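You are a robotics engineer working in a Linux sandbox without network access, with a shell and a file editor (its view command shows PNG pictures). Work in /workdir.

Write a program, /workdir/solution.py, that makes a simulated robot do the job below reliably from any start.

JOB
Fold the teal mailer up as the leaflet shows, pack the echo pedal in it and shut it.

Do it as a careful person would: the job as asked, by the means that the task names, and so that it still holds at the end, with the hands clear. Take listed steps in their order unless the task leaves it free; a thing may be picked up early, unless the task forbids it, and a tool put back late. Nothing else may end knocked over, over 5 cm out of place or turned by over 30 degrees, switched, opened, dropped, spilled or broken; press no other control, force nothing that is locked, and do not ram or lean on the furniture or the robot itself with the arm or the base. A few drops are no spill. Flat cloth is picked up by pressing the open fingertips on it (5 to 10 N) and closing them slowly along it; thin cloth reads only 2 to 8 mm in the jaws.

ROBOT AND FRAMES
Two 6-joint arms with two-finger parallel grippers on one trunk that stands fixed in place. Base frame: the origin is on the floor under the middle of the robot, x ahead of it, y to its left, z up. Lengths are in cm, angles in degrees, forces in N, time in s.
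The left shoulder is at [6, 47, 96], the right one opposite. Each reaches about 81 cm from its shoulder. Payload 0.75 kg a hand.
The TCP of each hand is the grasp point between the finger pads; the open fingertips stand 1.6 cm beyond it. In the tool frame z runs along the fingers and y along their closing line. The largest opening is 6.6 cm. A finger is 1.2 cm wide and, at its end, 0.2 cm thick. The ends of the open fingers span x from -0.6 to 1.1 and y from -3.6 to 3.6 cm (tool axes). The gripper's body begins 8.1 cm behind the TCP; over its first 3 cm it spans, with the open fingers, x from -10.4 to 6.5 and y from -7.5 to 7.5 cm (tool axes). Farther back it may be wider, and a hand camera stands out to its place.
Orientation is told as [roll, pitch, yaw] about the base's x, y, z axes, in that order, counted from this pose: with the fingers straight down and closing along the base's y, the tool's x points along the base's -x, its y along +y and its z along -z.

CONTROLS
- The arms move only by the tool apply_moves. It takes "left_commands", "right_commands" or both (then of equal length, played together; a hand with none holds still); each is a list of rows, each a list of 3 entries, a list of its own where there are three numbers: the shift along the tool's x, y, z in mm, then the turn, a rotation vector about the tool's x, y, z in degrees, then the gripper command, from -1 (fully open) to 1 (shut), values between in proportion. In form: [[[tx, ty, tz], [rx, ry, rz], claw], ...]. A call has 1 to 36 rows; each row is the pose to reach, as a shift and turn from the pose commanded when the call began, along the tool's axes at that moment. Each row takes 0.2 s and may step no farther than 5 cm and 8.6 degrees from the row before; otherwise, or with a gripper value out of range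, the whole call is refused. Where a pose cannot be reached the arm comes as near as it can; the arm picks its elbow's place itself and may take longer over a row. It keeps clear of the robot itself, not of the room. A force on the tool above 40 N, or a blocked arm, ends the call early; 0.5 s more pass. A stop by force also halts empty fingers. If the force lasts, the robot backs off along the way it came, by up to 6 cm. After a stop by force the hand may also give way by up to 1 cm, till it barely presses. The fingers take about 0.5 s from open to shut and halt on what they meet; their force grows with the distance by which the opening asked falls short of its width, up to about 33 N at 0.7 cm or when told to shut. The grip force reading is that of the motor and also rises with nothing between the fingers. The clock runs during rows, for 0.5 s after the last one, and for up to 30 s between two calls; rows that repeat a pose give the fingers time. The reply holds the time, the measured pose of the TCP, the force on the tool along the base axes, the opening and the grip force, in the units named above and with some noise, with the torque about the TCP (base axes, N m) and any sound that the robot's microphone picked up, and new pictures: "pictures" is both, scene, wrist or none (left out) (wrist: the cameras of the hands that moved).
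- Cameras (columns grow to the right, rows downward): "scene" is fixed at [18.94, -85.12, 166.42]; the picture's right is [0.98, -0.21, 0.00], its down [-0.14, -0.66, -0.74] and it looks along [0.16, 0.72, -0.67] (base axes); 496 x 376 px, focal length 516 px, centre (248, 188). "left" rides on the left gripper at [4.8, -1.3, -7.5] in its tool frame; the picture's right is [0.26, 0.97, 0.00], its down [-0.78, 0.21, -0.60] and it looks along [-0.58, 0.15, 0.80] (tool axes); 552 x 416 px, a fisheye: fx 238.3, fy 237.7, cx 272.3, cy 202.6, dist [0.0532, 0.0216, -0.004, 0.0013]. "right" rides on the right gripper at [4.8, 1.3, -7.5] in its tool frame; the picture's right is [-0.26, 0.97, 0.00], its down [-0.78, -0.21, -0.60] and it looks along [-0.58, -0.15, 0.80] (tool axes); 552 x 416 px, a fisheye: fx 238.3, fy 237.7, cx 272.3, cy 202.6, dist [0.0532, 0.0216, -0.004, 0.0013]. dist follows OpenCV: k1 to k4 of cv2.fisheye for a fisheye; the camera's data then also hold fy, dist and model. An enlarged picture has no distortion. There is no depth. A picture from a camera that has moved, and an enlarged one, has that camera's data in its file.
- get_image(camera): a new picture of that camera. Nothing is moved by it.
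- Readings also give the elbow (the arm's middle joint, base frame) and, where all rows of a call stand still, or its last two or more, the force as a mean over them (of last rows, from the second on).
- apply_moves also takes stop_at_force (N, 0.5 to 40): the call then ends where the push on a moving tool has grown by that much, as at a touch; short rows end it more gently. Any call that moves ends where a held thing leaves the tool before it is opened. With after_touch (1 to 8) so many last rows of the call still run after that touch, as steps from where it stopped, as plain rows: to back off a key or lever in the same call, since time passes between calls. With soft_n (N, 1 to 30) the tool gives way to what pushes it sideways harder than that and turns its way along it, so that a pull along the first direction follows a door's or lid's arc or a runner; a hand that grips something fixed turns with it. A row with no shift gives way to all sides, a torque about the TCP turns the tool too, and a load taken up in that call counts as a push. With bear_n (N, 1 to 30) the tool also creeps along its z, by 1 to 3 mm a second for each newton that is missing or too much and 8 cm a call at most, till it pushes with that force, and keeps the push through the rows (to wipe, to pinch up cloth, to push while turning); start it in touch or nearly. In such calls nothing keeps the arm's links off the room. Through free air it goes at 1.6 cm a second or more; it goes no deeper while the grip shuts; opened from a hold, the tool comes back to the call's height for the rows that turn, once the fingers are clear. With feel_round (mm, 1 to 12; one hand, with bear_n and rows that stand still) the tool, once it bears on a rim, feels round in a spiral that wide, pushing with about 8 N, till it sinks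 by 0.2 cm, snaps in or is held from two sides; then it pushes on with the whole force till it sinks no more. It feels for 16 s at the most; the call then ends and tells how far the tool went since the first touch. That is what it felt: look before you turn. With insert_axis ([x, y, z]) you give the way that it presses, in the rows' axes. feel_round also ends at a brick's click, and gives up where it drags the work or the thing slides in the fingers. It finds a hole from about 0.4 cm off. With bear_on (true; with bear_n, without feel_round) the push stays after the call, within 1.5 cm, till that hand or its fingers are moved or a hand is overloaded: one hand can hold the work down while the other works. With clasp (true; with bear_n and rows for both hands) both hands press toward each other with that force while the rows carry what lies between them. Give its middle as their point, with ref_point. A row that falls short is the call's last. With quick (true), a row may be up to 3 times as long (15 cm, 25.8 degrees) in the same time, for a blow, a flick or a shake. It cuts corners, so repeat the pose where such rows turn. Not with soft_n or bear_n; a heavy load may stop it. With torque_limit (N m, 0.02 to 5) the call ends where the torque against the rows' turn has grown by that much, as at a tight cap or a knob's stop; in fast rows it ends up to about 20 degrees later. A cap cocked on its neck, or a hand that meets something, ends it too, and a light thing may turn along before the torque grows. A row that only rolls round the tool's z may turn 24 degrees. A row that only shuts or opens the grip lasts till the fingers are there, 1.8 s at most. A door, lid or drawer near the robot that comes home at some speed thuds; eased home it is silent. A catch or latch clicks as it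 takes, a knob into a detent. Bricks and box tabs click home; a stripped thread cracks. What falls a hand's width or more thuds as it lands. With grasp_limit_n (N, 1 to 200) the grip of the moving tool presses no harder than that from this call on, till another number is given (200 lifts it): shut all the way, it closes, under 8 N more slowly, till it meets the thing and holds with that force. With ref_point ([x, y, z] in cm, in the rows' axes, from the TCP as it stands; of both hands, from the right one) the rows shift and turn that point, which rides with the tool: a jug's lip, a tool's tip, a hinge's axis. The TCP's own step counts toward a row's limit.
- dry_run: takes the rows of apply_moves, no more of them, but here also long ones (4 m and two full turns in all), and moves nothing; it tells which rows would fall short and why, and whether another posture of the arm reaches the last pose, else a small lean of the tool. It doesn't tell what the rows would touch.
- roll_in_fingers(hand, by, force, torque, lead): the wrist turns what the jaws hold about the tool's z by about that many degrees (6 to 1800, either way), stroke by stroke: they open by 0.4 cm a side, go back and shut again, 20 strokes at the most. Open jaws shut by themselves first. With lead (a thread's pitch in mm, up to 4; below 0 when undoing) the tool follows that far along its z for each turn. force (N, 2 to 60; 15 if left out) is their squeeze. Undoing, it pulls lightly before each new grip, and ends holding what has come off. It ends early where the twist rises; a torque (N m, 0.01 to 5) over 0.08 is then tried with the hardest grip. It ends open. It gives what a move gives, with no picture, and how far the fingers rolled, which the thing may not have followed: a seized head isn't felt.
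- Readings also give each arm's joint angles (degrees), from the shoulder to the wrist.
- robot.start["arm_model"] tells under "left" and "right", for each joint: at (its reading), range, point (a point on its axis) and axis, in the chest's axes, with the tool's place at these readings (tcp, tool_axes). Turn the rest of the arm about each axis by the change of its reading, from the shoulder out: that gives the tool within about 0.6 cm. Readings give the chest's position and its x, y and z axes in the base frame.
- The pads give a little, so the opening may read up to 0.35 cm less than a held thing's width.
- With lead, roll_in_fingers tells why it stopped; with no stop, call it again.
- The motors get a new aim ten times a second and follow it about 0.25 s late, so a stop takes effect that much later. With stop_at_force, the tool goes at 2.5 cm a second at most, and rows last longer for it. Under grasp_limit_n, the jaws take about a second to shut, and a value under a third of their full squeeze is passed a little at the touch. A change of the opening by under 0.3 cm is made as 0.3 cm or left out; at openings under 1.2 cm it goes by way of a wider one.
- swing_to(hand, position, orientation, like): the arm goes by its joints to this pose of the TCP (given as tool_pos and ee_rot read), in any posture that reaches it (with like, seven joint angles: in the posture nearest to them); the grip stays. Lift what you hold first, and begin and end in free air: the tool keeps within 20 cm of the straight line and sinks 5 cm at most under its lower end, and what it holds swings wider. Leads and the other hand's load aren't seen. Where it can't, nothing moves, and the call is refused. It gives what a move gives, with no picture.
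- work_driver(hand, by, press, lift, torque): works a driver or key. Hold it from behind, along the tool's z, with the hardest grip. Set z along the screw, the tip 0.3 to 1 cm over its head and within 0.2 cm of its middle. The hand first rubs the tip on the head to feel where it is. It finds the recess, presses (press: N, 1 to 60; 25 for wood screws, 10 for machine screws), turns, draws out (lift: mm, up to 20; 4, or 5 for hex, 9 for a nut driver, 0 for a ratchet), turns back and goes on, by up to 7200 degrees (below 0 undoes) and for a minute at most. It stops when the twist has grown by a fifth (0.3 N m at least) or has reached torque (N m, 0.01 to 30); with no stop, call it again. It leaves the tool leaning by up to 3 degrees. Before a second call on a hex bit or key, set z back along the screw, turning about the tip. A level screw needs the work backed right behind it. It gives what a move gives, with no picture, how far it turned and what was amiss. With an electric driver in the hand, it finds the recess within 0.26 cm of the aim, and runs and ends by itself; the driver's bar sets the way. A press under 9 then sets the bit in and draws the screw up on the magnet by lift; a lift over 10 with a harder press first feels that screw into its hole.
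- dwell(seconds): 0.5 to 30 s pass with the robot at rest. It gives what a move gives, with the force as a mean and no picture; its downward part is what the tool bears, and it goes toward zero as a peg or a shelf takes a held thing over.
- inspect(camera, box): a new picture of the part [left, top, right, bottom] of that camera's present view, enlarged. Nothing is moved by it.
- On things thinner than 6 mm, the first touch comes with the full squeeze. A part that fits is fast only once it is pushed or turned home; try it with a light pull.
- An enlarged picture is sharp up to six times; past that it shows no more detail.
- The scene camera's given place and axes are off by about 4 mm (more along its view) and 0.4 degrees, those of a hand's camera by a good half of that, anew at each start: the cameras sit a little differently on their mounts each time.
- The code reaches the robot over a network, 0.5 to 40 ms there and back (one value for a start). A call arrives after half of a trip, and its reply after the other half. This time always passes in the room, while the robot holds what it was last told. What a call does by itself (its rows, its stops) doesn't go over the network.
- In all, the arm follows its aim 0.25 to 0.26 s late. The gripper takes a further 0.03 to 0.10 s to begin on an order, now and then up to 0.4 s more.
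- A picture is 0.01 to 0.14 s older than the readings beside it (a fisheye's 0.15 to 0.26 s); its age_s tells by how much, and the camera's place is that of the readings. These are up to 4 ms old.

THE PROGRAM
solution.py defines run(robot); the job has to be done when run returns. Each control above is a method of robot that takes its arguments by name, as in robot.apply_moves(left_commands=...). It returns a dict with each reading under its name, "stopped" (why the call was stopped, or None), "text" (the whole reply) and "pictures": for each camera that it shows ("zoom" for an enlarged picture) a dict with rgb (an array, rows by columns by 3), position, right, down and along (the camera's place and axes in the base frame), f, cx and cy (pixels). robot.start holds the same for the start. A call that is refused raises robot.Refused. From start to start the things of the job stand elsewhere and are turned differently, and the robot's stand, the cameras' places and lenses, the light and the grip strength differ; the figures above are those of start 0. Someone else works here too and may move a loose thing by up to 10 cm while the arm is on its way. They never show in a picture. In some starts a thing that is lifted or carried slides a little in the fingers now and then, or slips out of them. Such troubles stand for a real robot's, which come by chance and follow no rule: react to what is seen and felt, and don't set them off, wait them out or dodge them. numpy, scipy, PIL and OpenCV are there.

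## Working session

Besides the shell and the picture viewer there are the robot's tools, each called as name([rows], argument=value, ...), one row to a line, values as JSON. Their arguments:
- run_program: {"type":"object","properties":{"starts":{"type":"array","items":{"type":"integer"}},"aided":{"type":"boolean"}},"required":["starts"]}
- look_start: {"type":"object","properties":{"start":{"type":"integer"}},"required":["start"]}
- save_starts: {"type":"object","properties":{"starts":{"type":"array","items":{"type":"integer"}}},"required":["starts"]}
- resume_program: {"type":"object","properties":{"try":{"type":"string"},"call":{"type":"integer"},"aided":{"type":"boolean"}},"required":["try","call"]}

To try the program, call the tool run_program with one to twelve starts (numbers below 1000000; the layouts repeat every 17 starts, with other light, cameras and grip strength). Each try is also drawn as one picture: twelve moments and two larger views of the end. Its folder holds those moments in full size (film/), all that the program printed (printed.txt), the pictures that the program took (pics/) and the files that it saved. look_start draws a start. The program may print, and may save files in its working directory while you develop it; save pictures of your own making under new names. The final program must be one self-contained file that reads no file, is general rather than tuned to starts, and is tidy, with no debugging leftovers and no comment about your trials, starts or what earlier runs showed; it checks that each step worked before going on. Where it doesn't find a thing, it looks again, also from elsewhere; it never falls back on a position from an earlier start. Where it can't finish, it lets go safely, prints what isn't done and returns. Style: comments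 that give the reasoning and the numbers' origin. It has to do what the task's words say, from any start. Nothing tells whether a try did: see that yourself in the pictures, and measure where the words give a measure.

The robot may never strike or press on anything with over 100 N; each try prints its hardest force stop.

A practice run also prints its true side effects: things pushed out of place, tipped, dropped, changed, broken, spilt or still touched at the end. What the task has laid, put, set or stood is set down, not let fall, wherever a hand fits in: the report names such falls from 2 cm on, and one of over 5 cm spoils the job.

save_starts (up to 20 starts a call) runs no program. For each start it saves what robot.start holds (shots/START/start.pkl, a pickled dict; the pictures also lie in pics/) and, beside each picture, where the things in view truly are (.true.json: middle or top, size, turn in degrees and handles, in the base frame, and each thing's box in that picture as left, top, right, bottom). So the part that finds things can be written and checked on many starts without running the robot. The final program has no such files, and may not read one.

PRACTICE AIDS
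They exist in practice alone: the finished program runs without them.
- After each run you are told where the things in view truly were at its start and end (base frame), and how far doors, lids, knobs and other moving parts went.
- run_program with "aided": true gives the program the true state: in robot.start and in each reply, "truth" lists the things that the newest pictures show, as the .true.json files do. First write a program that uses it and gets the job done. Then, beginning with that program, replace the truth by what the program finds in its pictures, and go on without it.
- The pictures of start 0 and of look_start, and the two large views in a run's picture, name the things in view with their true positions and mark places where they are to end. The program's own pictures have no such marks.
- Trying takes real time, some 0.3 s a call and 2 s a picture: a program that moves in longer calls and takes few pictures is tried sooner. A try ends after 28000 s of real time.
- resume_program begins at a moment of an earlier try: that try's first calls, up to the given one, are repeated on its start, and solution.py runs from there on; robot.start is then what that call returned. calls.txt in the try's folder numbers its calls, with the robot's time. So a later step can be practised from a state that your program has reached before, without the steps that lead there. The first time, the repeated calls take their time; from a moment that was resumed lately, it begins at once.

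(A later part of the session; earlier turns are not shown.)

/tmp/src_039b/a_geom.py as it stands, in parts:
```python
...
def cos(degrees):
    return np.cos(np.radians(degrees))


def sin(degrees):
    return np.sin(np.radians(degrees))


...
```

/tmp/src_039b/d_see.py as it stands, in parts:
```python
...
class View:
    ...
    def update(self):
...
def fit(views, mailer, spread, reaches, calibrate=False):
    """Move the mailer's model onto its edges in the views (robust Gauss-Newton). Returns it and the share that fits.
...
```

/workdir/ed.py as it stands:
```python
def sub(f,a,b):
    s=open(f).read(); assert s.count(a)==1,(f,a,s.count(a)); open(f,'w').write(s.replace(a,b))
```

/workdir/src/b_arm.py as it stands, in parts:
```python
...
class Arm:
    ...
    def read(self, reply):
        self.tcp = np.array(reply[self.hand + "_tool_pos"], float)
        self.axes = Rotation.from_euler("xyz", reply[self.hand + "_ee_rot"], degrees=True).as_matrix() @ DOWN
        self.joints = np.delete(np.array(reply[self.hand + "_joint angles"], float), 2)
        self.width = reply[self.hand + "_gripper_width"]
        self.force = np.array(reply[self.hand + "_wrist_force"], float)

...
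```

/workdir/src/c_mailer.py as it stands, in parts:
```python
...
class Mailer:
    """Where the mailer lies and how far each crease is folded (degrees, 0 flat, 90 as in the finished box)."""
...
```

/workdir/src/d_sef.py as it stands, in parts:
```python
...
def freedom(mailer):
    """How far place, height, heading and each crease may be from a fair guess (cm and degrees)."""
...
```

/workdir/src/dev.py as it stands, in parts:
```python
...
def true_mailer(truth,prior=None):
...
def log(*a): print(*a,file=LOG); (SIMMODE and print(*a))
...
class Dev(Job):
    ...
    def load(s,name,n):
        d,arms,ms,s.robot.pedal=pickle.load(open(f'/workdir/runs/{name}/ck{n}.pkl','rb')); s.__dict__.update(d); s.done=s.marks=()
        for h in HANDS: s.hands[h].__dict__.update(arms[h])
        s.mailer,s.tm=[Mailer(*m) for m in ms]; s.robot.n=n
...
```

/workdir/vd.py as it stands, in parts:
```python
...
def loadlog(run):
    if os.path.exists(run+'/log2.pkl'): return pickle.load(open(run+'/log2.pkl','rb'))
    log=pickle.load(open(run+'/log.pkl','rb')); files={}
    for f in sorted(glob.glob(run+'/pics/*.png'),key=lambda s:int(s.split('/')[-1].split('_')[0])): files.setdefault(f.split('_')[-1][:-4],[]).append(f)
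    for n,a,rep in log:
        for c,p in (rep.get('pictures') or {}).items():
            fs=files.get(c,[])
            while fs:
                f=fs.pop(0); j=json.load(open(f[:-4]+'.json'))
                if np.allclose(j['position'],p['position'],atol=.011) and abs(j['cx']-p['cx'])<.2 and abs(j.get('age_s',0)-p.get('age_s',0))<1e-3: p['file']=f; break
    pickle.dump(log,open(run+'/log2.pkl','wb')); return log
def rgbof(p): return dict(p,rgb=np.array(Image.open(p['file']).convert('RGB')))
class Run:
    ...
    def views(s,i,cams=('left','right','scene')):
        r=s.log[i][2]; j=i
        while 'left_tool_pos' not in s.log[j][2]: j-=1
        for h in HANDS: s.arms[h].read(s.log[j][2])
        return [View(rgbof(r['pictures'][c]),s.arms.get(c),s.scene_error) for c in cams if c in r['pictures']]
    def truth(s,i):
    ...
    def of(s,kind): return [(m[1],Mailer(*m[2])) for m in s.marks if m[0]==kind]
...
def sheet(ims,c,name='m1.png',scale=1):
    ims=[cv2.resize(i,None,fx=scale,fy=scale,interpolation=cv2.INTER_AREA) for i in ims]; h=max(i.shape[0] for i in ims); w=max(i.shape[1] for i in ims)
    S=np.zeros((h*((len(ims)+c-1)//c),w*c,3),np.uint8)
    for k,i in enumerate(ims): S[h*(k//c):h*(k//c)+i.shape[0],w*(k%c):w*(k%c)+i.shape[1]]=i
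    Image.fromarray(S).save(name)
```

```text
truly, at the start (base frame, cm): teal mailer middle [31.0, -0.5, 74.1], turned -85.0 degrees; echo pedal middle [52.3, -21.7, 76.1], turned -93.0 degrees; teal mailer inside top [31.4, -0.4, 74.3], turned -85.0 degrees; teal mailer left back ear middle [38.5, 12.3, 74.1], turned to 0.0 degrees (shut 90.0, open 0.0); teal mailer left outer wall middle [29.9, 12.1, 74.1], turned to -0.0 degrees (shut 90.0, open 0.0); teal mailer left wall top middle [29.7, 15.2, 74.1], turned to 0.0 degrees (shut 90.0, open 0.0); teal mailer back wall middle [39.6, 0.2, 74.1], turned to -0.0 degrees (shut 90.0, open 0.0); teal mailer left inner wall middle [29.4, 18.2, 74.1], turned to 0.0 degrees (shut 90.0, open 0.0); teal mailer left lid wing middle [47.3, 11.6, 74.1], turned to 0.0 degrees (shut 90.0, open 0.0); teal mailer left front ear middle [21.5, 10.9, 74.1], turned to -0.0 degrees (shut 90.0, open 0.0); teal mailer right inner wall middle [32.5, -19.1, 74.1], turned to 0.0 degrees (shut 90.0, open 0.0); teal mailer right wall top middle [32.3, -16.1, 74.1], turned to 0.0 degrees (shut 90.0, open 0.0); teal mailer lid middle [48.1, 0.9, 74.1], turned to -0.0 degrees (shut 90.0, open 0.0); teal mailer front wall middle [22.4, -1.2, 74.1], turned to 0.0 degrees (shut 90.0, open 0.0); teal mailer right outer wall middle [32.0, -13.0, 74.1], turned to -0.0 degrees (shut 90.0, open 0.0); teal mailer right back ear middle [40.5, -11.8, 74.1], turned to 0.0 degrees (shut 90.0, open 0.0)
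truly, at the end (base frame, cm): teal mailer right wall top middle [33.5, -7.7, 79.6], turned to 92.1 degrees (shut 90.0, open 0.0); teal mailer left wall top middle [34.6, 11.3, 79.7], turned to 88.8 degrees (shut 90.0, open 0.0); teal mailer right lid wing middle [33.5, -6.9, 77.4], turned to 89.8 degrees (shut 90.0, open 0.0); teal mailer right outer wall middle [33.5, -8.0, 76.9], turned to 89.5 degrees (shut 90.0, open 0.0); teal mailer left lid wing middle [34.5, 10.5, 77.4], turned to 90.5 degrees (shut 90.0, open 0.0); teal mailer right inner wall middle [33.6, -7.3, 76.9], turned to 87.1 degrees (shut 90.0, open 0.0); teal mailer left outer wall middle [34.6, 11.7, 76.9], turned to 89.5 degrees (shut 90.0, open 0.0); teal mailer left inner wall middle [34.6, 11.0, 77.0], turned to 90.5 degrees (shut 90.0, open 0.0); teal mailer lid middle [34.1, 1.8, 79.4], turned to 90.9 degrees (shut 90.0, open 0.0); teal mailer front wall middle [28.1, 2.2, 76.9], turned to 88.9 degrees (shut 90.0, open 0.0); teal mailer tuck flap middle [28.4, 2.1, 76.8], turned to 88.7 degrees (shut 90.0, open 0.0); teal mailer back wall middle [39.9, 1.5, 76.9], turned to 91.4 degrees (shut 90.0, open 0.0)
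truly, parts that move: teal mailer left back ear turns from 90 (shut) to 0 (open) degrees: 0 at the start, -22.4 to 151.7 on the way, 89.5 at the end; teal mailer left outer wall turns from 90 (shut) to 0 (open) degrees: -0 at the start, -0.1 to 90.5 on the way, 89.5 at the end; teal mailer left wall top turns from 90 (shut) to 0 (open) degrees: 0 at the start, 0 to 98.1 on the way, 88.8 at the end; teal mailer back wall turns from 90 (shut) to 0 (open) degrees: -0 at the start, -0 to 144.3 on the way, 91.4 at the end; teal mailer left inner wall turns from 90 (shut) to 0 (open) degrees: 0 at the start, 0 to 109 on the way, 90.5 at the end; teal mailer left lid wing turns from 90 (shut) to 0 (open) degrees: 0 at the start, 0 to 156.1 on the way, 90.5 at the end; teal mailer left front ear turns from 90 (shut) to 0 (open) degrees: -0 at the start, -24.4 to 150.7 on the way, 89.5 at the end; teal mailer right inner wall turns from 90 (shut) to 0 (open) degrees: 0 at the start, -0.1 to 109.8 on the way, 87.1 at the end
DONE 18

start 203: the program ran to its end; ended at 669 s after 410 calls; force stops 1, the hardest at 40 N; side effects: none; picture: runs/040_start203/film.png
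truly, at the start (base frame, cm): teal mailer middle [37.0, 1.3, 74.1], turned -120.0 degrees; echo pedal middle [64.0, -16.9, 76.1], turned -179.0 degrees; teal mailer inside top [37.3, 1.1, 74.3], turned -120.0 degrees; teal mailer left front ear middle [35.8, 16.0, 74.1], turned to -0.0 degrees (shut 90.0, open 0.0); teal mailer front wall middle [29.5, 5.7, 74.1], turned to 0.0 degrees (shut 90.0, open 0.0); teal mailer left outer wall middle [43.4, 12.2, 74.1], turned to -0.0 degrees (shut 90.0, open 0.0); teal mailer left wall top middle [44.9, 14.8, 74.1], turned to 0.0 degrees (shut 90.0, open 0.0); teal mailer left inner wall middle [46.5, 17.4, 74.1], turned to 0.0 degrees (shut 90.0, open 0.0); teal mailer left back ear middle [50.5, 7.4, 74.1], turned to 0.0 degrees (shut 90.0, open 0.0); teal mailer right front ear middle [23.5, -4.8, 74.1], turned to -0.0 degrees (shut 90.0, open 0.0); teal mailer back wall middle [44.4, -3.1, 74.1], turned to -0.0 degrees (shut 90.0, open 0.0); teal mailer right outer wall middle [30.6, -9.6, 74.1], turned to -0.0 degrees (shut 90.0, open 0.0); teal mailer right wall top middle [29.0, -12.2, 74.1], turned to 0.0 degrees (shut 90.0, open 0.0); teal mailer right back ear middle [38.2, -13.5, 74.1], turned to 0.0 degrees (shut 90.0, open 0.0); teal mailer left lid wing middle [57.3, 1.8, 74.1], turned to 0.0 degrees (shut 90.0, open 0.0); teal mailer lid middle [51.8, -7.4, 74.1], turned to -0.0 degrees (shut 90.0, open 0.0)
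truly, at the end (base frame, cm): teal mailer right wall top middle [33.4, -7.1, 79.6], turned to 92.1 degrees (shut 90.0, open 0.0); teal mailer left wall top middle [35.3, 11.8, 79.7], turned to 84.8 degrees (shut 90.0, open 0.0); teal mailer right lid wing middle [33.4, -6.3, 77.4], turned to 89.6 degrees (shut 90.0, open 0.0); teal mailer right outer wall middle [33.3, -7.5, 76.9], turned to 89.5 degrees (shut 90.0, open 0.0); teal mailer left lid wing middle [35.2, 10.9, 77.4], turned to 91.3 degrees (shut 90.0, open 0.0); teal mailer right inner wall middle [33.4, -6.8, 76.9], turned to 87.1 degrees (shut 90.0, open 0.0); teal mailer left outer wall middle [35.4, 12.1, 76.9], turned to 89.5 degrees (shut 90.0, open 0.0); teal mailer left inner wall middle [35.3, 11.4, 77.0], turned to 94.4 degrees (shut 90.0, open 0.0); teal mailer lid middle [34.4, 2.3, 79.4], turned to 90.9 degrees (shut 90.0, open 0.0); teal mailer front wall middle [28.4, 2.9, 76.9], turned to 87.8 degrees (shut 90.0, open 0.0); teal mailer tuck flap middle [28.7, 2.9, 76.8], turned to 88.7 degrees (shut 90.0, open 0.0); teal mailer back wall middle [40.2, 1.7, 76.9], turned to 91.4 degrees (shut 90.0, open 0.0)
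truly, parts that move: teal mailer left front ear turns from 90 (shut) to 0 (open) degrees: -0 at the start, -20.5 to 149.6 on the way, 89.5 at the end; teal mailer front wall turns from 90 (shut) to 0 (open) degrees: 0 at the start, 0 to 143.3 on the way, 87.8 at the end; teal mailer left outer wall turns from 90 (shut) to 0 (open) degrees: -0 at the start, -0.1 to 90.5 on the way, 89.5 at the end; teal mailer left wall top turns from 90 (shut) to 0 (open) degrees: 0 at the start, 0 to 92.9 on the way, 84.8 at the end; teal mailer left inner wall turns from 90 (shut) to 0 (open) degrees: 0 at the start, 0 to 111.7 on the way, 94.4 at the end; teal mailer left back ear turns from 90 (shut) to 0 (open) degrees: 0 at the start, -22.4 to 151.5 on the way, 89.5 at the end; teal mailer right front ear turns from 90 (shut) to 0 (open) degrees: -0 at the start, -14.8 to 151.5 on the way, 89.5 at the end; teal mailer back wall turns from 90 (shut) to 0 (open) degrees: -0 at the start, -0 to 143.8 on the way, 91.4 at the end
DONE 18

start 204: the program ran to its end; ended at 661 s after 402 calls; force stops 0; side effects: none; picture: runs/040_start204/film.png
truly, at the start (base frame, cm): teal mailer middle [32.8, 9.0, 74.1], turned -76.0 degrees; echo pedal middle [58.2, -22.6, 76.1], turned 115.0 degrees; teal mailer inside top [33.2, 9.1, 74.3], turned -76.0 degrees; teal mailer right inner wall middle [37.4, -9.1, 74.1], turned to 0.0 degrees (shut 90.0, open 0.0); teal mailer right wall top middle [36.7, -6.2, 74.1], turned to 0.0 degrees (shut 90.0, open 0.0); teal mailer right front ear middle [27.5, -4.8, 74.1], turned to -0.0 degrees (shut 90.0, open 0.0); teal mailer right outer wall middle [35.9, -3.2, 74.1], turned to -0.0 degrees (shut 90.0, open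 0.0); teal mailer right back ear middle [44.0, -0.6, 74.1], turned to 0.0 degrees (shut 90.0, open 0.0); teal mailer front wall middle [24.4, 6.9, 74.1], turned to 0.0 degrees (shut 90.0, open 0.0); teal mailer left front ear middle [21.6, 18.6, 74.1], turned to -0.0 degrees (shut 90.0, open 0.0); teal mailer left outer wall middle [29.7, 21.2, 74.1], turned to -0.0 degrees (shut 90.0, open 0.0); teal mailer left wall top middle [28.9, 24.2, 74.1], turned to 0.0 degrees (shut 90.0, open 0.0); teal mailer back wall middle [41.2, 11.1, 74.1], turned to -0.0 degrees (shut 90.0, open 0.0); teal mailer left back ear middle [38.1, 22.8, 74.1], turned to 0.0 degrees (shut 90.0, open 0.0); teal mailer left inner wall middle [28.2, 27.2, 74.1], turned to 0.0 degrees (shut 90.0, open 0.0); teal mailer right lid wing middle [52.2, 2.9, 74.1], turned to 0.0 degrees (shut 90.0, open 0.0)
truly, at the end (base frame, cm): teal mailer right wall top middle [34.0, -7.3, 79.6], turned to 93.3 degrees (shut 90.0, open 0.0); teal mailer left wall top middle [35.1, 11.7, 79.7], turned to 88.8 degrees (shut 90.0, open 0.0); teal mailer right lid wing middle [34.0, -6.4, 77.4], turned to 91.1 degrees (shut 90.0, open 0.0); teal mailer right outer wall middle [34.0, -7.6, 76.9], turned to 89.5 degrees (shut 90.0, open 0.0); teal mailer left lid wing middle [35.0, 10.9, 77.4], turned to 90.7 degrees (shut 90.0, open 0.0); teal mailer right inner wall middle [34.0, -6.9, 76.9], turned to 86.0 degrees (shut 90.0, open 0.0); teal mailer left outer wall middle [35.1, 12.1, 76.9], turned to 89.5 degrees (shut 90.0, open 0.0); teal mailer left inner wall middle [35.1, 11.4, 77.0], turned to 90.5 degrees (shut 90.0, open 0.0); teal mailer lid middle [34.6, 2.2, 79.4], turned to 90.9 degrees (shut 90.0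, open 0.0); teal mailer front wall middle [28.6, 2.6, 76.9], turned to 89.0 degrees (shut 90.0, open 0.0); teal mailer tuck flap middle [28.9, 2.6, 76.8], turned to 88.7 degrees (shut 90.0, open 0.0); teal mailer back wall middle [40.4, 1.9, 76.9], turned to 91.4 degrees (shut 90.0, open 0.0)
truly, parts that move: teal mailer right inner wall turns from 90 (shut) to 0 (open) degrees: 0 at the start, -0.1 to 110.8 on the way, 86 at the end; teal mailer right wall top turns from 90 (shut) to 0 (open) degrees: 0 at the start, -0.1 to 96.1 on the way, 93.3 at the end; teal mailer right front ear turns from 90 (shut) to 0 (open) degrees: -0 at the start, -17.8 to 153.4 on the way, 89.5 at the end; teal mailer right outer wall turns from 90 (shut) to 0 (open) degrees: -0 at the start, -0.1 to 90.3 on the way, 89.5 at the end; teal mailer right back ear turns from 90 (shut) to 0 (open) degrees: 0 at the start, -17.7 to 151.9 on the way, 89.5 at the end; teal mailer front wall turns from 90 (shut) to 0 (open) degrees: 0 at the start, 0 to 144.3 on the way, 89 at the end; teal mailer left front ear turns from 90 (shut) to 0 (open) degrees: -0 at the start, -22.6 to 149.7 on the way, 89.5 at the end; teal mailer left outer wall turns from 90 (shut) to 0 (open) degrees: -0 at the start, -0.1 to 90.5 on the way, 89.5 at the end
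DONE 18
```

```bash
cd /workdir && cp -r src /tmp/src_040; for s in 74 203; do echo "#### $s"; grep -n -B7 -A7 "STOP" runs/040_start$s/notes.txt | cut -c1-190; done
```

```text
#### 74
16-confirm 0.05 0.9
17-share 0.89
18-81 look [41.69 5.21 h-13.0] back76 lid2 flap2 l.fe1 l.be2 r.be-2 r.wg2 
19-== raise the front wall t122
20-confirm 0.07 0.84
21-table left 0.3574004295027038
22-    94 up l.fe49 w6.60
23:  STOP 99 stopped in row 5 (left hand): the force on the tool passed its limit at 40 N (the readings are from after the 
24-interrupted Stopped('stopped in row 5 (left hand): the force on the tool passed its limit at 40 N (the readings are from after the stop); the commanded pose is now the measured one')
25-share 0.88
26-107 look [41.56 4.68 h-12.7] front-1 back75 lid2 flap2 l.fe18 l.be2 r.I1 r.be-1 r.wg2 
27-== raise the front wall t157
28-confirm 0.03 0.84
29:  STOP 117 stopped in row 5 (left hand): the force on the tool passed its limit at 40 N (the readings are from after the 
30-interrupted Stopped('stopped in row 5 (left hand): the force on the tool passed its limit at 40 N (the readings are from after the stop); the commanded pose is now the measured one')
31-share 0.88
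32-125 look [41.47 4.24 h-12.4] front-1 back75 lid1 flap3 l.fe19 l.be2 r.I1 r.be-2 r.wg2 
33-== raise the front wall t180
34-confirm 0.06 0.84
35-    136 clamped l.fe45 w0.21
36-    141 folded [42.0 3.4 h-13] TILT1 front142 l.fe-21 r.O2 r.fe-12 w0.30
--
126-411 look [36.02 2.38 h-0.5] front89 back85 flap56 l.O89 l.W90 l.I91 l.fe82 l.be88 l.wg87 r.O89 r.W88 r.I88 r.fe84 r.be88 r.wg89 ERRl.fe90 packed
127-== shut the lid t665
128-confirm 0.14 0.68
129-shift -0.16108299155720474
130-    421 lid [35.1 1.9 h-2] back91 lid48 flap80 w5.40
131-  pedal 422 [34.9, 1.8, 76.4] -3.0 0
132-    423 tuck [35.6 2.0 h-1] flap121 w4.02
133:  STOP 424 stopped in row 8 (left hand): the held thing left the tool; the commanded pose is now the measured one
134-    426 in lid69 flap117 l[0.3 0. 0.8]F[-4 8 1] w4.02
135-  pedal 427 [34.1, 1.7, 76.4] -5.0 0
136-    431 shut [34.6 1.9 h-3] lid91 flap89 w5.94
137-share 0.7
138-438 look [35.03 2.34 h-3.5] front88 back92 lid90 flap92 l.O90 l.W90 l.I91 l.fe82 l.be88 l.wg93 r.O89 r.W88 r.I88 r.fe84 r.be88 r.wg85 ERRl.fe90 packed
#### 203
15-== move the mailer to raise the front wall t107
16-confirm 0.04 0.83
17-share 0.88
18-81 look [41.65 5.12 h-14.7] back76 lid2 flap2 l.be3 l.wg1 r.W1 r.I1 r.fe1 r.be-7 r.wg1 
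19-== raise the front wall t125
20-confirm 0.02 0.85
21-table left 0.33595492892263223
22:  STOP 92 stopped in row 6 (left hand): the force on the tool passed its limit at 40 N (the readings are from after the 
23-interrupted Stopped('stopped in row 6 (left hand): the force on the tool passed its limit at 40 N (the readings are from after the stop); the commanded pose is now the measured one')
24-share 0.88
25-100 look [41.59 4.80 h-14.5] front-1 back76 lid1 flap2 l.be2 l.wg1 r.W1 r.I1 r.fe1 r.be-7 
26-== raise the front wall t148
27-confirm 0.08 0.87
28-table left 0.32636996888935244
29-    113 up l.fe52 w6.57
--
116-383 look [36.90 2.11 h-2.8] front87 back85 lid1 flap55 l.O89 l.W89 l.I90 l.fe83 l.be87 l.wg90 r.O89 r.W90 r.I90 r.fe84 r.be83 r.wg89 packed
117-== shut the lid t628
118-confirm 0.27 0.65
119-  pedal 390 [34.2, 2.6, 76.4] 176.0 0
120-shift -0.1845636159758275
121-    393 lid [35.2 2.3 h-5] back91 lid45 flap82 w5.42
122-    395 tuck [35.5 2.3 h-3] lid43 flap125 w3.97
123:  STOP 396 stopped in row 10 (left hand): the held thing left the tool; the commanded pose is now the measured one
124-    398 in lid66 flap123 l[ 0.3 -0.1 0.7]F[-2 -4 4] w3.81
125-  pedal 399 [33.5, 2.5, 76.4] 176.0 0
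126-    403 shut [34.4 2.3 h-6] lid91 flap89 w5.95
127-share 0.73
128-410 look [35.29 2.08 h-6.3] front86 back94 lid89 flap91 l.O89 l.W89 l.I90 l.fe83 l.be87 l.wg89 r.O89 r.W90 r.I89 r.fe83 r.be83 r.wg86 packed
```

```bash
cd /workdir && grep -H "ERR" runs/040_*/notes.txt | sed 's|runs/040_start||; s|/notes.txt||' | sed 's/\] .*ERR/] ERR/' | cut -c1-120 | head -40; echo; grep -H "^  pedal\|interrupted\|>>" runs/040_*/notes.txt | sed 's|runs/040_start||; s|/notes.txt||' | cut -c1-140; echo; cat runs/040_*/notes.txt | awk '/^share/{print $2}' | sort -n | head -5 | xargs; cat runs/040_*/notes.txt | awk '/^confirm/{print $2}' | sort -rn | head -5 | xargs;  cat runs/040_*/notes.txt | awk '/^confirm/{print $3}' | sort -n | head -5 | xargs; grep -h "^table" runs/040_*/notes.txt | awk '{printf "%.2f ",$3}'; echo; grep -h "^grasp\|^width\|^shift" runs/040_*/notes.txt | awk '{printf "%s %.2f ",substr($1,1,1),$2}'
```

```text
112:291 look [36.41 2.55 h-1.0] ERRr.W82 
112:313 look [36.37 2.54 h-1.1] ERRr.W82 r.I97 packed
112:331 look [36.82 2.33 h-0.5] ERRr.I97 packed
112:349 look [36.58 2.54 h-0.9] ERRr.I97 packed
112:364 look [37.87 2.41 h0.1] ERRr.I97 packed
112:375 look [35.54 2.09 h-1.0] ERRr.I97 packed
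112:402 look [33.73 2.04 h-4.0] ERRflap89 r.I97 r.wg92 packed
131:399 look [35.86 1.85 h-3.3] ERRl.wg90 r.wg90 packed
149:112 look [41.22 4.95 h-12.5] ERRr.fe-6 
149:145 look [42.22 6.96 h-4.8] ERRr.fe-6 
168:257 look [36.41 2.77 h-2.3] ERRfront90 
168:291 look [36.41 2.73 h-2.2] ERRfront89 
168:406 look [35.56 2.85 h-6.2] ERRr.wg90 packed
177:402 look [33.83 1.79 h-3.5] ERRl.wg90 r.wg90 packed
18:349 look [36.05 2.58 h-3.7] ERRflap1 packed
203:276 look [35.90 2.48 h-1.8] ERRfront90 
203:310 look [35.81 2.44 h-2.5] ERRfront90 
204:112 look [41.07 4.77 h-11.7] ERRr.fe-6 
204:257 look [36.73 3.16 h-2.9] ERRfront90 
204:402 look [34.72 2.11 h-3.8] ERRr.wg91 packed
36:291 look [36.56 2.23 h-2.6] ERRr.W82 
36:313 look [36.52 2.22 h-2.7] ERRr.W82 packed
36:331 look [36.82 2.16 h-2.5] ERRr.W82 packed
36:349 look [37.01 2.28 h-2.7] ERRr.W82 packed
36:364 look [37.93 2.10 h-1.9] ERRr.W82 packed
36:375 look [35.67 1.87 h-1.0] ERRr.W82 packed
36:399 look [34.14 1.83 h-4.4] ERRl.fe90 r.W82 r.wg90 packed
74:411 look [36.02 2.38 h-0.5] ERRl.fe90 packed
74:438 look [35.03 2.34 h-3.5] ERRl.fe90 packed
94:145 look [42.19 7.00 h-3.8] ERRr.fe-5 
94:402 look [34.15 2.13 h-5.5] ERRl.fe90 r.wg89 packed

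112:  pedal 300 [59.9, -25.2, 77.4] 32.0 1
112:  pedal 301 [33.0, -19.4, 77.9] 177.0 8
112:  pedal 303 [33.0, -14.7, 83.1] 177.0 8
112:  pedal 304 [35.4, 2.3, 81.8] 178.0 8
112:  pedal 305 [35.3, 2.5, 76.7] 177.0 8
112:  pedal 356 [36.9, 2.3, 76.4] 179.0 0
112:  pedal 370 [34.5, 2.2, 76.4] 178.0 0
112:  pedal 382 [33.9, 2.2, 76.4] 176.0 0
112:  pedal 391 [32.9, 2.1, 76.4] 175.0 0
131:  pedal 311 [59.8, -23.6, 77.8] 91.0 1
131:  pedal 312 [32.5, -19.9, 78.3] 178.0 4
131:  pedal 314 [32.6, -15.0, 83.6] 178.0 4
131:  pedal 315 [34.9, 1.8, 82.2] 178.0 4
131:  pedal 316 [35.1, 1.9, 77.3] 178.0 4
131:  pedal 317 [35.2, 2.0, 76.6] 178.0 3
131:  pedal 367 [36.5, 2.0, 76.4] 179.0 0
131:  pedal 390 [35.6, 1.9, 76.4] 177.0 0
149:  pedal 300 [52.4, -23.6, 78.4] 80.0 0
149:  pedal 301 [32.9, -18.9, 78.4] -2.0 4
149:  pedal 303 [33.1, -13.9, 83.9] -2.0 4
149:  pedal 304 [35.4, 2.9, 82.4] -2.0 4
149:  pedal 305 [35.4, 2.8, 77.3] -2.0 4
149:  pedal 306 [35.3, 2.9, 76.6] -2.0 4
149:  pedal 356 [36.1, 3.0, 76.4] -1.0 0
149:  pedal 371 [35.5, 3.0, 76.4] -2.0 0
149:  pedal 379 [34.9, 3.0, 76.4] -4.0 0
168:  pedal 300 [59.1, -23.1, 78.0] 109.0 0
168:  pedal 301 [33.4, -18.4, 78.3] 178.0 3
168:  pedal 303 [33.3, -13.3, 83.8] 178.0 4
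168:  pedal 304 [35.7, 3.4, 82.1] 178.0 3
168:  pedal 305 [35.7, 3.3, 77.0] 178.0 3
168:  pedal 340 [35.5, 7.3, 76.6] 163.0 1
168:  pedal 343 [33.8, 5.0, 76.5] 167.0 1
168:  pedal 344 [34.7, 3.8, 76.5] 174.0 0
168:  pedal 374 [35.5, 3.6, 76.4] 175.0 0
168:  pedal 389 [34.8, 3.7, 76.4] 172.0 0
168:  pedal 397 [34.7, 3.8, 76.4] 172.0 0
177:  pedal 300 [52.3, -21.9, 77.9] -94.0 0
177:  pedal 301 [32.6, -20.1, 78.4] 177.0 4
177:  pedal 303 [32.8, -15.1, 83.8] 177.0 3
177:  pedal 304 [35.6, 1.8, 82.0] 177.0 4
177:  pedal 305 [35.6, 1.7, 76.9] 177.0 4
177:  pedal 356 [37.1, 1.8, 76.4] 177.0 0
177:  pedal 370 [34.6, 1.7, 76.4] 178.0 0
177:  pedal 382 [34.0, 1.8, 76.4] 176.0 0
177:  pedal 391 [33.1, 1.5, 76.4] 176.0 0
18:  pedal 300 [57.5, -24.3, 77.8] -3.0 1
18:  pedal 301 [32.7, -19.6, 78.2] -3.0 3
18:  pedal 303 [32.8, -14.6, 83.7] -3.0 3
18:  pedal 304 [35.1, 2.4, 82.3] -3.0 3
18:  pedal 305 [35.1, 2.3, 77.1] -3.0 3
18:  pedal 306 [35.1, 2.4, 76.6] -3.0 3
18:  pedal 356 [35.7, 2.3, 76.4] -4.0 0
18:  pedal 370 [34.1, 2.0, 76.4] -1.0 0
18:  pedal 382 [33.5, 2.0, 76.4] -4.0 0
18:  pedal 390 [32.8, 2.0, 76.4] -4.0 0
203:interrupted Stopped('stopped in row 6 (left hand): the force on the tool passed its limit at 40 N (the readings are from after the stop)
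203:  pedal 319 [63.5, -16.9, 77.3] -179.0 3
203:  pedal 320 [31.5, -19.0, 78.3] 180.0 6
203:  pedal 322 [31.5, -14.4, 83.5] 179.0 6
203:  pedal 323 [33.9, 2.8, 82.0] -180.0 6
203:  pedal 324 [34.0, 2.7, 77.0] 180.0 6
203:  pedal 325 [34.0, 2.7, 76.4] 179.0 0
203:  pedal 375 [35.0, 2.4, 76.4] 179.0 0
203:  pedal 390 [34.2, 2.6, 76.4] 176.0 0
203:  pedal 399 [33.5, 2.5, 76.4] 176.0 0
204:  pedal 311 [58.1, -22.4, 78.0] 115.0 0
204:  pedal 312 [32.7, -19.4, 78.3] 179.0 4
204:  pedal 314 [32.6, -14.3, 83.8] 179.0 4
204:  pedal 315 [34.1, 2.7, 82.0] 179.0 4
204:  pedal 316 [34.2, 2.7, 76.8] 179.0 4
204:  pedal 367 [34.7, 2.6, 76.4] 180.0 0
204:  pedal 382 [33.9, 2.7, 76.4] 177.0 0
204:  pedal 391 [33.8, 2.7, 76.4] 177.0 0
36:  pedal 300 [53.1, -23.7, 77.8] -111.0 1
36:  pedal 301 [32.4, -19.9, 78.0] 177.0 4
36:  pedal 303 [32.5, -15.0, 83.5] 177.0 4
36:  pedal 304 [35.4, 2.0, 82.3] 177.0 3
36:  pedal 305 [35.5, 1.9, 77.2] 177.0 4
36:  pedal 306 [35.4, 2.0, 76.6] 177.0 4
36:  pedal 356 [36.6, 1.7, 76.4] 177.0 0
36:  pedal 370 [34.4, 1.5, 76.5] 177.0 0
36:  pedal 382 [33.8, 1.6, 76.4] 176.0 0
36:  pedal 390 [33.1, 1.6, 76.4] 175.0 0
55:  pedal 300 [60.0, -23.7, 77.8] 89.0 0
55:  pedal 301 [32.7, -19.2, 78.4] 178.0 4
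55:  pedal 303 [32.7, -14.3, 84.0] 178.0 4
55:  pedal 304 [35.0, 2.7, 82.3] 178.0 4
55:  pedal 305 [35.0, 2.6, 77.2] 179.0 4
55:  pedal 306 [35.0, 2.6, 76.6] 178.0 4
55:  pedal 356 [36.5, 2.4, 76.4] 179.0 0
55:  pedal 370 [34.3, 2.3, 76.4] 180.0 0
55:  pedal 382 [33.6, 2.4, 76.4] 177.0 0
55:  pedal 390 [32.7, 2.1, 76.4] 176.0 0
74:interrupted Stopped('stopped in row 5 (left hand): the force on the tool passed its limit at 40 N (the readings are from after the stop);
74:interrupted Stopped('stopped in row 5 (left hand): the force on the tool passed its limit at 40 N (the readings are from after the stop);
74:  pedal 336 [55.9, -22.0, 78.1] -94.0 0
74:  pedal 337 [33.1, -19.8, 78.4] -4.0 4
74:  pedal 339 [33.4, -14.9, 84.0] -4.0 4
74:  pedal 340 [35.7, 2.0, 82.6] -3.0 3
74:  pedal 341 [35.6, 2.0, 77.4] -4.0 3
74:  pedal 342 [35.6, 2.1, 76.6] -3.0 3
74:  pedal 373 [34.5, 1.4, 76.4] -3.0 0
74:  pedal 403 [34.9, 1.6, 76.4] -3.0 0
74:  pedal 422 [34.9, 1.8, 76.4] -3.0 0
74:  pedal 427 [34.1, 1.7, 76.4] -5.0 0
94:  pedal 300 [57.2, -24.2, 78.0] 22.0 0
94:  pedal 301 [32.4, -19.8, 78.5] 177.0 4
94:  pedal 303 [32.7, -14.8, 83.9] 178.0 4
94:  pedal 304 [35.1, 2.0, 82.4] 177.0 3
94:  pedal 305 [35.1, 1.8, 77.3] 177.0 4
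94:  pedal 306 [35.2, 2.0, 76.6] 177.0 4
94:  pedal 356 [36.5, 2.1, 76.4] 178.0 0
94:  pedal 370 [34.1, 1.6, 76.4] 179.0 0
94:  pedal 382 [33.5, 1.6, 76.4] 177.0 0
94:  pedal 391 [32.8, 1.7, 76.4] 175.0 0

0.6 0.61 0.63 0.63 0.63
0.3 0.27 0.26 0.22 0.21
0.52 0.58 0.59 0.59 0.6
0.38 0.39 0.24 0.24 0.32 0.32 0.39 0.36 0.30 0.27 0.23 0.24 0.31 0.34 0.33 0.30 0.34 0.36 0.34 0.33 0.32 0.37 0.36 0.28 0.28 
g 0.84 w 4.42 s -0.26 g 0.94 w 4.34 s -0.24 g 0.94 w 4.35 s -0.16 g 0.94 w 4.35 s -0.19 g 0.94 w 4.35 s -0.16 g 0.94 w 4.35 s -0.20 g 0.40 w 4.59 s -0.18 g 0.94 w 4.35 s -0.14 g 0.94 w 4.35 s -0.26 g 0.94 w 4.35 s -0.19 g 0.94 w 4.38 s -0.16 g 0.94 w 4.33 s -0.12 
```

```bash
cd /workdir && cat > t20.py <<'E'
from vd import *
import re
for d in sorted(glob.glob('runs/040_start*')):
    L=pickle.load(open(d+'/log.pkl','rb')); N=open(d+'/notes.txt').read(); out=[]
    for n in re.findall(r'^ +(\d+) up ',N,re.M)+(['93'] if '203' in d else []):
        n=int(n); out.append(' '.join(str(np.round(L[i][2]['left_wrist_force']).astype(int)).replace(' ',',').replace(',,',',').replace(',,',',') for i in (n-3,n-2,n-1) if 'left_wrist_force' in L[i][2]))
    print(d[14:],' | '.join(out), re.findall(r' up .*?l\.[bf]e(\d+)',N))
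E
python t20.py; sed -n '/== fold the left wing/,/== fold the right wing/p' runs/040_start168/notes.txt | cut -c1-200; grep -B1 "^confirm .* 0.5" runs/040_*/notes.txt | grep == | cut -c1-100; grep -h -A1 "^==" runs/040_*/notes.txt | grep -v "^--" | paste - - | sed 's/ t[0-9]*\t/\t/' | awk -F'\t' '$2~/confirm/{split($2,a," "); k=$1; if(!(k in m)||a[3]<m[k])m[k]=a[3]; if(a[2]>d[k])d[k]=a[2]} END{for(k in m)print k,m[k],d[k]}' | sort
```

```text
112 [-8,5,13] [-7,12,4] [-5,15,10] | [-6,11,22] [1,9,6] [,0,0,-2] ['41', '50']
131 [-3,4,10] [-1,7,5] [-1,14,10] | [-1,4,15] [3,6,2] [,1,0,-1] ['39', '50']
149 [-7,6,13] [-4,8,3] [-3,13,10] | [-8,9,18] [-2,10,6] [,0,1,-2] ['41', '50']
168 [-7,6,12] [-3,8,3] [1,7,6] | [-8,8,17] [-2,13,8] [-3,3,-2] ['44', '52']
177 [-9,10,17] [-4,10,4] [-2,14,11] | [-6,7,20] [-2,14,10] [-1,11,9] ['42', '41']
18 [-11,8,14] [-3,9,4] [-6,13,8] | [-12,8,16] [-2,9,7] [-2,3,-2] ['42', '50']
203 [-13,11,17] [-8,11,5] [-5,14,11] | [-8,8,12] [-3,14,9] [,6,-1,-1] | [-3,2,0] [-5,9,21] [-2,0,0] ['43', '52']
204 [-10,8,14] [-5,11,6] [-3,15,10] | [-4,9,16] [,1,10,7] [-1,2,0] ['39', '54']
36 [-8,9,14] [-5,10,3] [-5,14,7] | [-12,13,22] [0,7,1] [,0,1,-2] ['39', '48']
55 [-8,10,21] [-6,11,4] [-2,12,9] | [-9,7,17] [-1,10,5] [,0,1,-2] ['41', '50']
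74 [-10,11,20] [-4,7,4] [-5,14,9] | [-9,8,18] [,1,10,7] [0,1,0] ['39', '49']
94 [-7,7,14] [-3,10,6] [-4,14,9] | [-10,8,14] [,1,10,7] [,3,0,-1] ['41', '50']
== fold the left wing t515
confirm 0.05 0.63
    324 left wing [36.7 3.2 h-3] l.wg156 w0.00
share 0.66
331 look [36.49 2.59 h-2.7] front88 back84 lid1 flap-2 l.O89 l.W89 l.I89 l.fe84 l.be86 l.wg89 r.O89 r.W90 r.I90 r.fe85 r.be85 packed
== fold the right wing t546
runs/040_start168/notes.txt-== fold the right wing t576
runs/040_start168/notes.txt-== fold the tuck flap t608
runs/040_start168/notes.txt-== shut the lid t635
runs/040_start36/notes.txt-== move the mailer to shut the lid t604
== fold the left back ear 0.8 0.11
== fold the left front ear 0.75 0.11
== fold the left wing 0.61 0.11
== fold the right back ear 0.8 0.08
== fold the right front ear 0.82 0.15
== fold the right wing 0.58 0.14
== fold the tuck flap 0.59 0.15
== move the mailer to fold the left back ear 0.78 0.1
== move the mailer to fold the left front ear 0.82 0.12
== move the mailer to fold the right wing 0.65 0.11
== move the mailer to pack the pedal 0.62 0.12
== move the mailer to raise the back wall 0.76 0.1
== move the mailer to raise the front wall 0.83 0.05
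== move the mailer to shut the lid 0.59 0.15
== raise the back wall 0.88 0.07
== raise the front wall 0.81 0.1
== roll the left side wall 0.76 0.14
== roll the right side wall 0.68 0.11
== shut the lid 0.52 0.3
```

```bash
cd /workdir && sed -n '/== fold the right wing/,$p' runs/040_start168/notes.txt | cut -c1-200; sed -n '/== fold the right wing/,$p' runs/040_start36/notes.txt | cut -c1-200;  python - <<'E'
import pickle,numpy as np
L=pickle.load(open('runs/040_start168/log.pkl','rb'))
for i in range(331,348):
    n,k,r=L[i]
    if 'left_tool_pos' in r: print(i,n,[len(k.get(h+'_commands',[])) for h in('left','right')],*[f"{r[h+'_tool_pos']} w{r[h+'_gripper_width']} F{np.round(r[h+'_wrist_force'])}" for h in ('left','right')])
E
```

```text
== fold the right wing t546
confirm 0.12 0.6
  pedal 340 [35.5, 7.3, 76.6] 163.0 1
    342 right wing [36.4 6.9 h-17] TILT1 lid-5 flap6 r.wg49 l[1.2 1.4 0.1]F[6 7 5] r[ 0.7 -1.3 -0.7]F[ -3 -14 -1] w0.00
  pedal 343 [33.8, 5.0, 76.5] 167.0 1
  pedal 344 [34.7, 3.8, 76.5] 174.0 0
share 0.61
349 look [35.43 2.84 h-4.6] front88 back84 flap-1 l.O89 l.W88 l.I89 l.fe84 l.be86 l.wg89 r.O89 r.W90 r.I90 r.fe84 r.be83 r.wg23 packed
== fold the right wing t576
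confirm 0.1 0.58
    360 right wing r.wg156 w0.00
share 0.64
367 look [35.42 2.96 h-5.0] front88 back84 lid-1 flap-1 l.O89 l.W88 l.I88 l.fe83 l.be85 l.wg89 r.O89 r.W90 r.I89 r.fe84 r.be83 r.wg89 packed
== fold the tuck flap t608
confirm 0.13 0.59
  pedal 374 [35.5, 3.6, 76.4] 175.0 0
    376 flap [36.6 3.2 h-3] lid2 flap97 w0.20
share 0.66
382 look [36.43 2.71 h-3.6] front88 back85 lid1 flap54 l.O89 l.W87 l.I88 l.fe83 l.be84 l.wg89 r.O89 r.W89 r.I89 r.fe84 r.be83 r.wg89 packed
== shut the lid t635
confirm 0.22 0.52
  pedal 389 [34.8, 3.7, 76.4] 172.0 0
shift -0.1870967386995881
    392 lid [35.9 3.3 h-5] back91 lid47 flap82 w5.16
    394 tuck [36.4 3.4 h-4] lid44 flap122 l[ 0.2 -0.2 0.6]F[-2 -3 5] w4.00
    396 in lid70 flap120 l[ 0.2 -0.1 0.6]F[-7 9 1] w3.74
  pedal 397 [34.7, 3.8, 76.4] 172.0 0
    401 shut [35.8 3.5 h-6] lid91 flap89 w5.89
share 0.67
406 look [35.56 2.85 h-6.2] front88 back92 lid91 flap93 l.O89 l.W87 l.I87 l.fe83 l.be85 l.wg86 r.O89 r.W89 r.I89 r.fe83 r.be84 r.wg82 ERRr.wg90 packed
== fold the right wing t546
confirm 0.09 0.68
    342 right wing r.wg155 w0.00
share 0.67
349 look [37.01 2.28 h-2.7] front89 back87 lid-4 flap1 l.O89 l.W90 l.I90 l.fe83 l.be86 l.wg91 r.O89 r.W90 r.I91 r.fe84 r.be85 r.wg90 ERRr.W82 packed
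== fold the tuck flap t577
confirm 0.07 0.7
  pedal 356 [36.6, 1.7, 76.4] 177.0 0
    358 flap [37.4 2.1 h-2] lid0 flap99 w0.19
share 0.66
364 look [37.93 2.10 h-1.9] front89 back86 lid-2 flap56 l.O89 l.W90 l.I90 l.fe83 l.be85 l.wg90 r.O89 r.W90 r.I91 r.fe84 r.be85 r.wg89 ERRr.W82 packed
== move the mailer to shut the lid t604
confirm 0.13 0.59
  pedal 370 [34.4, 1.5, 76.5] 177.0 0
share 0.67
375 look [35.67 1.87 h-1.0] front89 back86 flap55 l.O89 l.W91 l.I90 l.fe82 l.be84 l.wg90 r.O89 r.W90 r.I91 r.fe84 r.be84 r.wg89 ERRr.W82 packed
== shut the lid t619
confirm 0.17 0.64
  pedal 382 [33.8, 1.6, 76.4] 176.0 0
shift -0.25558754070872247
    385 lid [34.6 2.0 h-3] back91 lid48 flap79 w5.42
    387 tuck [34.9 2.0 h-2] lid45 flap123 w4.05
    389 in lid69 w3.86
  pedal 390 [33.1, 1.6, 76.4] 175.0 0
    394 shut [33.7 2.0 h-5] lid91 flap89 w5.91
share 0.69
399 look [34.14 1.83 h-4.4] front88 back92 lid91 flap93 l.O89 l.W91 l.I90 l.fe82 l.be84 l.wg91 r.O89 r.W90 r.I91 r.fe84 r.be84 r.wg82 ERRl.fe90 r.W82 r.wg90 packed
332 apply_moves [14, 0] [45.38, 8.78, 100.54] w4.99 F[-5.  4. -5.] [31.32, -10.32, 94.92] w6.58 F[-0. -0. -1.]
336 apply_moves [9, 0] [44.83, 6.65, 95.4] w0.2 F[-4.  3.  0.] [31.32, -10.3, 94.95] w6.58 F[ 0. -1. -1.]
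337 apply_moves [0, 6] [44.83, 6.64, 95.4] w0.2 F[-4.  3.  1.] [36.49, -22.01, 91.78] w6.58 F[-2. -0. -2.]
338 apply_moves [0, 6] [44.83, 6.64, 95.4] w0.2 F[-2.  2. -1.] [45.76, -17.09, 91.21] w0.0 F[ 1.  0. -0.]
339 apply_moves [0, 7] [44.84, 6.64, 95.4] w0.2 F[-3.  2.  0.] [46.13, -11.39, 87.1] w0.0 F[-3. -1. -1.]
340 apply_moves [0, 14] [45.88, 7.85, 95.26] w0.52 F[8. 5. 6.] [42.57, -6.63, 86.17] w0.0 F[ -4. -16.   1.]
341 dwell [0, 0] [45.87, 7.9, 95.26] w0.55 F[6. 7. 5.] [42.55, -6.56, 86.18] w0.0 F[ -3. -14.  -1.]
343 apply_moves [0, 7] [44.39, 6.35, 95.38] w0.35 F[ 1. -1.  2.] [41.2, -9.83, 87.1] w0.0 F[ 1. -2. -2.]
344 apply_moves [0, 5] [44.55, 6.45, 95.37] w0.2 F[ 1. -1.  2.] [40.39, -15.23, 91.34] w0.0 F[ 1.  2. -1.]
345 apply_moves [9, 0] [45.57, 8.79, 100.21] w2.99 F[10. -7.  4.] [40.39, -15.24, 91.34] w0.0 F[ 1. -0. -1.]
346 apply_moves [15, 15] [32.11, 17.34, 93.82] w6.58 F[-1.  2. -1.] [31.64, -10.46, 94.9] w6.58 F[ 0. -1. -1.]
```

```bash
cd /workdir && cat > t21.py <<'E'
from vd import *
d=sys.argv[1]; L=loadlog(d); ims=[]
for i in map(int,sys.argv[2:]):
    for c,p in L[i][2]['pictures'].items(): ims.append(rgbof(p)['rgb'])
sheet(ims,min(3,len(ims)),'m1.png',.8)
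E
python t21.py runs/040_start168 333 334 335 342; ls runs/040_start168/film | head -20
```

```text
00_0s.png
01_42s.png
02_94s.png
03_136s.png
04_198s.png
05_276s.png
06_367s.png
07_433s.png
08_515s.png
09_550s.png
10_615s.png
11_672s.png
```

View /workdir/m1.png

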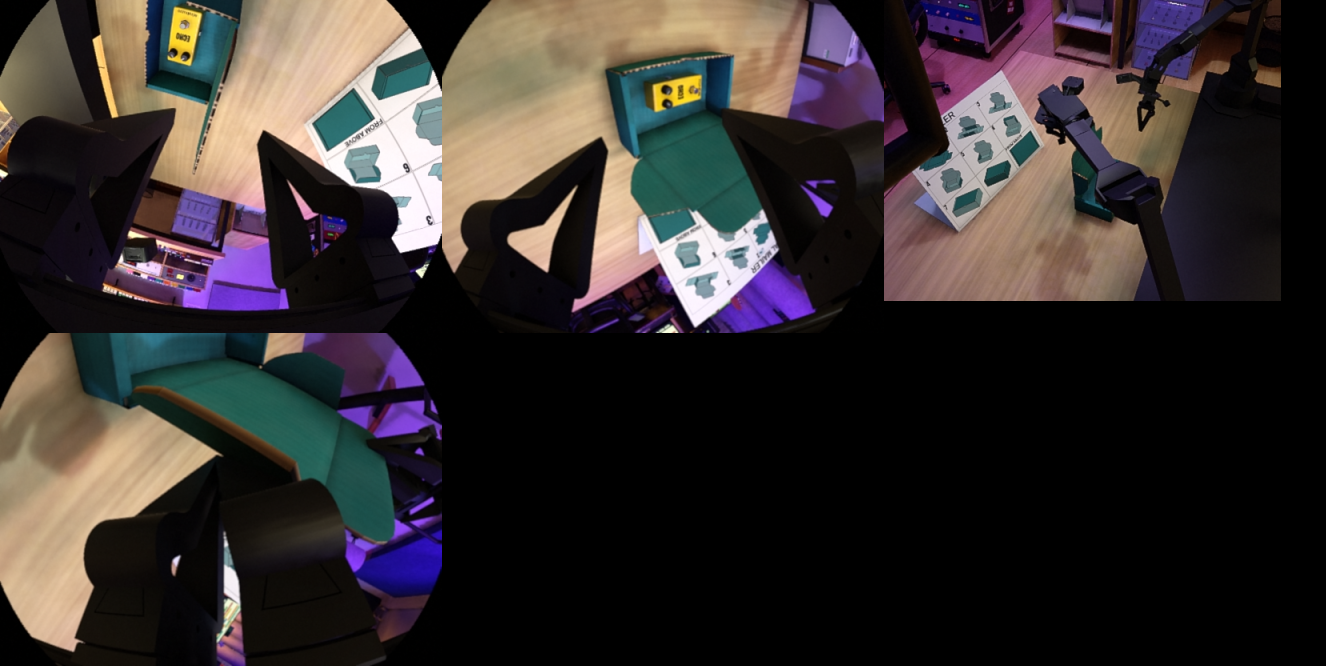

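```bash
cd /workdir && cat > t22.py <<'E'
from vd import *
for d in sorted(glob.glob('runs/040_start*')):
    L=pickle.load(open(d+'/log.pkl','rb')); t0=true_mailer(L[0][2]['truth']); print(d[14:],t0.place[:2],round(t0.heading),[l[:60] for l in open(d+'/notes.txt') if l.startswith('cal [')][0].split(']')[0], min(map(float,[l for l in open(d+'/notes.txt') if l.startswith('cal')][0].split('[')[1].split(']')[0].split())))
E
python t22.py; grep -n "views\|def truth\|def of" vd.py
```

```text
112 [31.59 -3.99] 19 cal [31.85 -4.24 h19.1 0.8
131 [34.09 -3.46] 11 cal [33.90 -3.62 h10.4 0.8
149 [29.55 -0.34] 16 cal [29.59 -0.75 h15.0 0.78
168 [35.83  6.9 ] -20 cal [35.62 6.28 h-20.9 0.81
177 [30.99 -0.47] 5 cal [30.76 -0.49 h4.6 0.81
18 [38.37 11.04] 5 cal [38.93 10.71 h4.5 0.77
203 [36.98  1.3 ] -30 cal [37.81 1.01 h-30.7 0.8
204 [32.8   9.03] 14 cal [32.97 8.74 h13.9 0.79
36 [25.95  6.51] 3 cal [26.40 6.39 h3.3 0.88
55 [30.88  4.04] 21 cal [30.91 3.75 h20.5 0.81
74 [30.49  0.26] 34 cal [30.89 0.75 h34.1 0.87
94 [32.99  4.19] 23 cal [33.45 4.13 h23.2 0.75
1:"""vision data set: pictures with calibrated views and truth from aided runs"""
30:    def views(s,i,cams=('left','right','scene')):
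35:    def truth(s,i):
38:    def of(s,kind): return [(m[1],Mailer(*m[2])) for m in s.marks if m[0]==kind]
```

```bash
cd /workdir && python - <<'E'
from ed import sub
sub('vd.py',"""        r=s.log[i][2]; j=i
""","""        r=s.log[i][2]; j=i
        for m in s.marks:
            if m[1]==i and len(m)>3: r={'pictures':{c:p for n,k,x in s.log[i+1-len(m[3]):i+1] for c,p in x['pictures'].items()}}
""")
E
cat > t14.py <<'E'
from vd import *
rng=np.random.default_rng(1); res=[]
for d in sys.argv[1:]:
    R=Run(d); N=[l.split() for l in open(d+'/notes.txt')]; sh=[];last=.85
    for l in N:
        if l[0]=='share': last=float(l[1])
        if l[0]=='confirm': sh.append(last)
    for (i,t),last in zip(R.of('confirm'),sh):
        V=R.views(i); out=[]
        for r in (0,1,2,4,8):
            a=rng.uniform(0,360); p=Mailer(t.place+(r*cos(a),r*sin(a),0),t.heading,t.angles)
            for v in V: v.jitter[:]=0; v.update()
            m,f,s=fit(V,p,freedom(p),(8,5,3)); res.append((r,np.linalg.norm(m.place-p.place),f.sum()/s.sum(),last))
res=np.array(res)
for r in (0,1,2,4,8):
    x=res[res[:,0]==r]; y=x[x[:,1]<.6]; print(r,len(x),'shift<.6:',len(y),'q',np.sort(y[:,2])[[0,-1]] if len(y) else '','rel',np.sort(y[:,2]/y[:,3])[:3] if r==0 else np.sort(y[:,2]/y[:,3])[-5:])
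E
(python t14.py runs/040_start{168,36,18} & python t14.py runs/040_start{203,131,74}; wait)
```

```text
0 51 shift<.6: 51 q [0.52 0.93] rel [0.78 0.88 0.9 ]
1 51 shift<.6: 1 q [0.41 0.41] rel [0.61]
2 51 shift<.6: 0 q  rel []
4 51 shift<.6: 5 q [0.09 0.17] rel [0.1  0.14 0.16 0.19 0.24]
8 51 shift<.6: 13 q [0.03 0.15] rel [0.11 0.12 0.15 0.16 0.18]
0 53 shift<.6: 53 q [0.64 0.92] rel [0.88 0.9  0.92]
1 53 shift<.6: 2 q [0.43 0.5 ] rel [0.58 0.74]
2 53 shift<.6: 0 q  rel []
4 53 shift<.6: 6 q [0.1  0.21] rel [0.14 0.16 0.17 0.24 0.32]
8 53 shift<.6: 10 q [0.06 0.15] rel [0.1  0.1  0.14 0.16 0.17]
```

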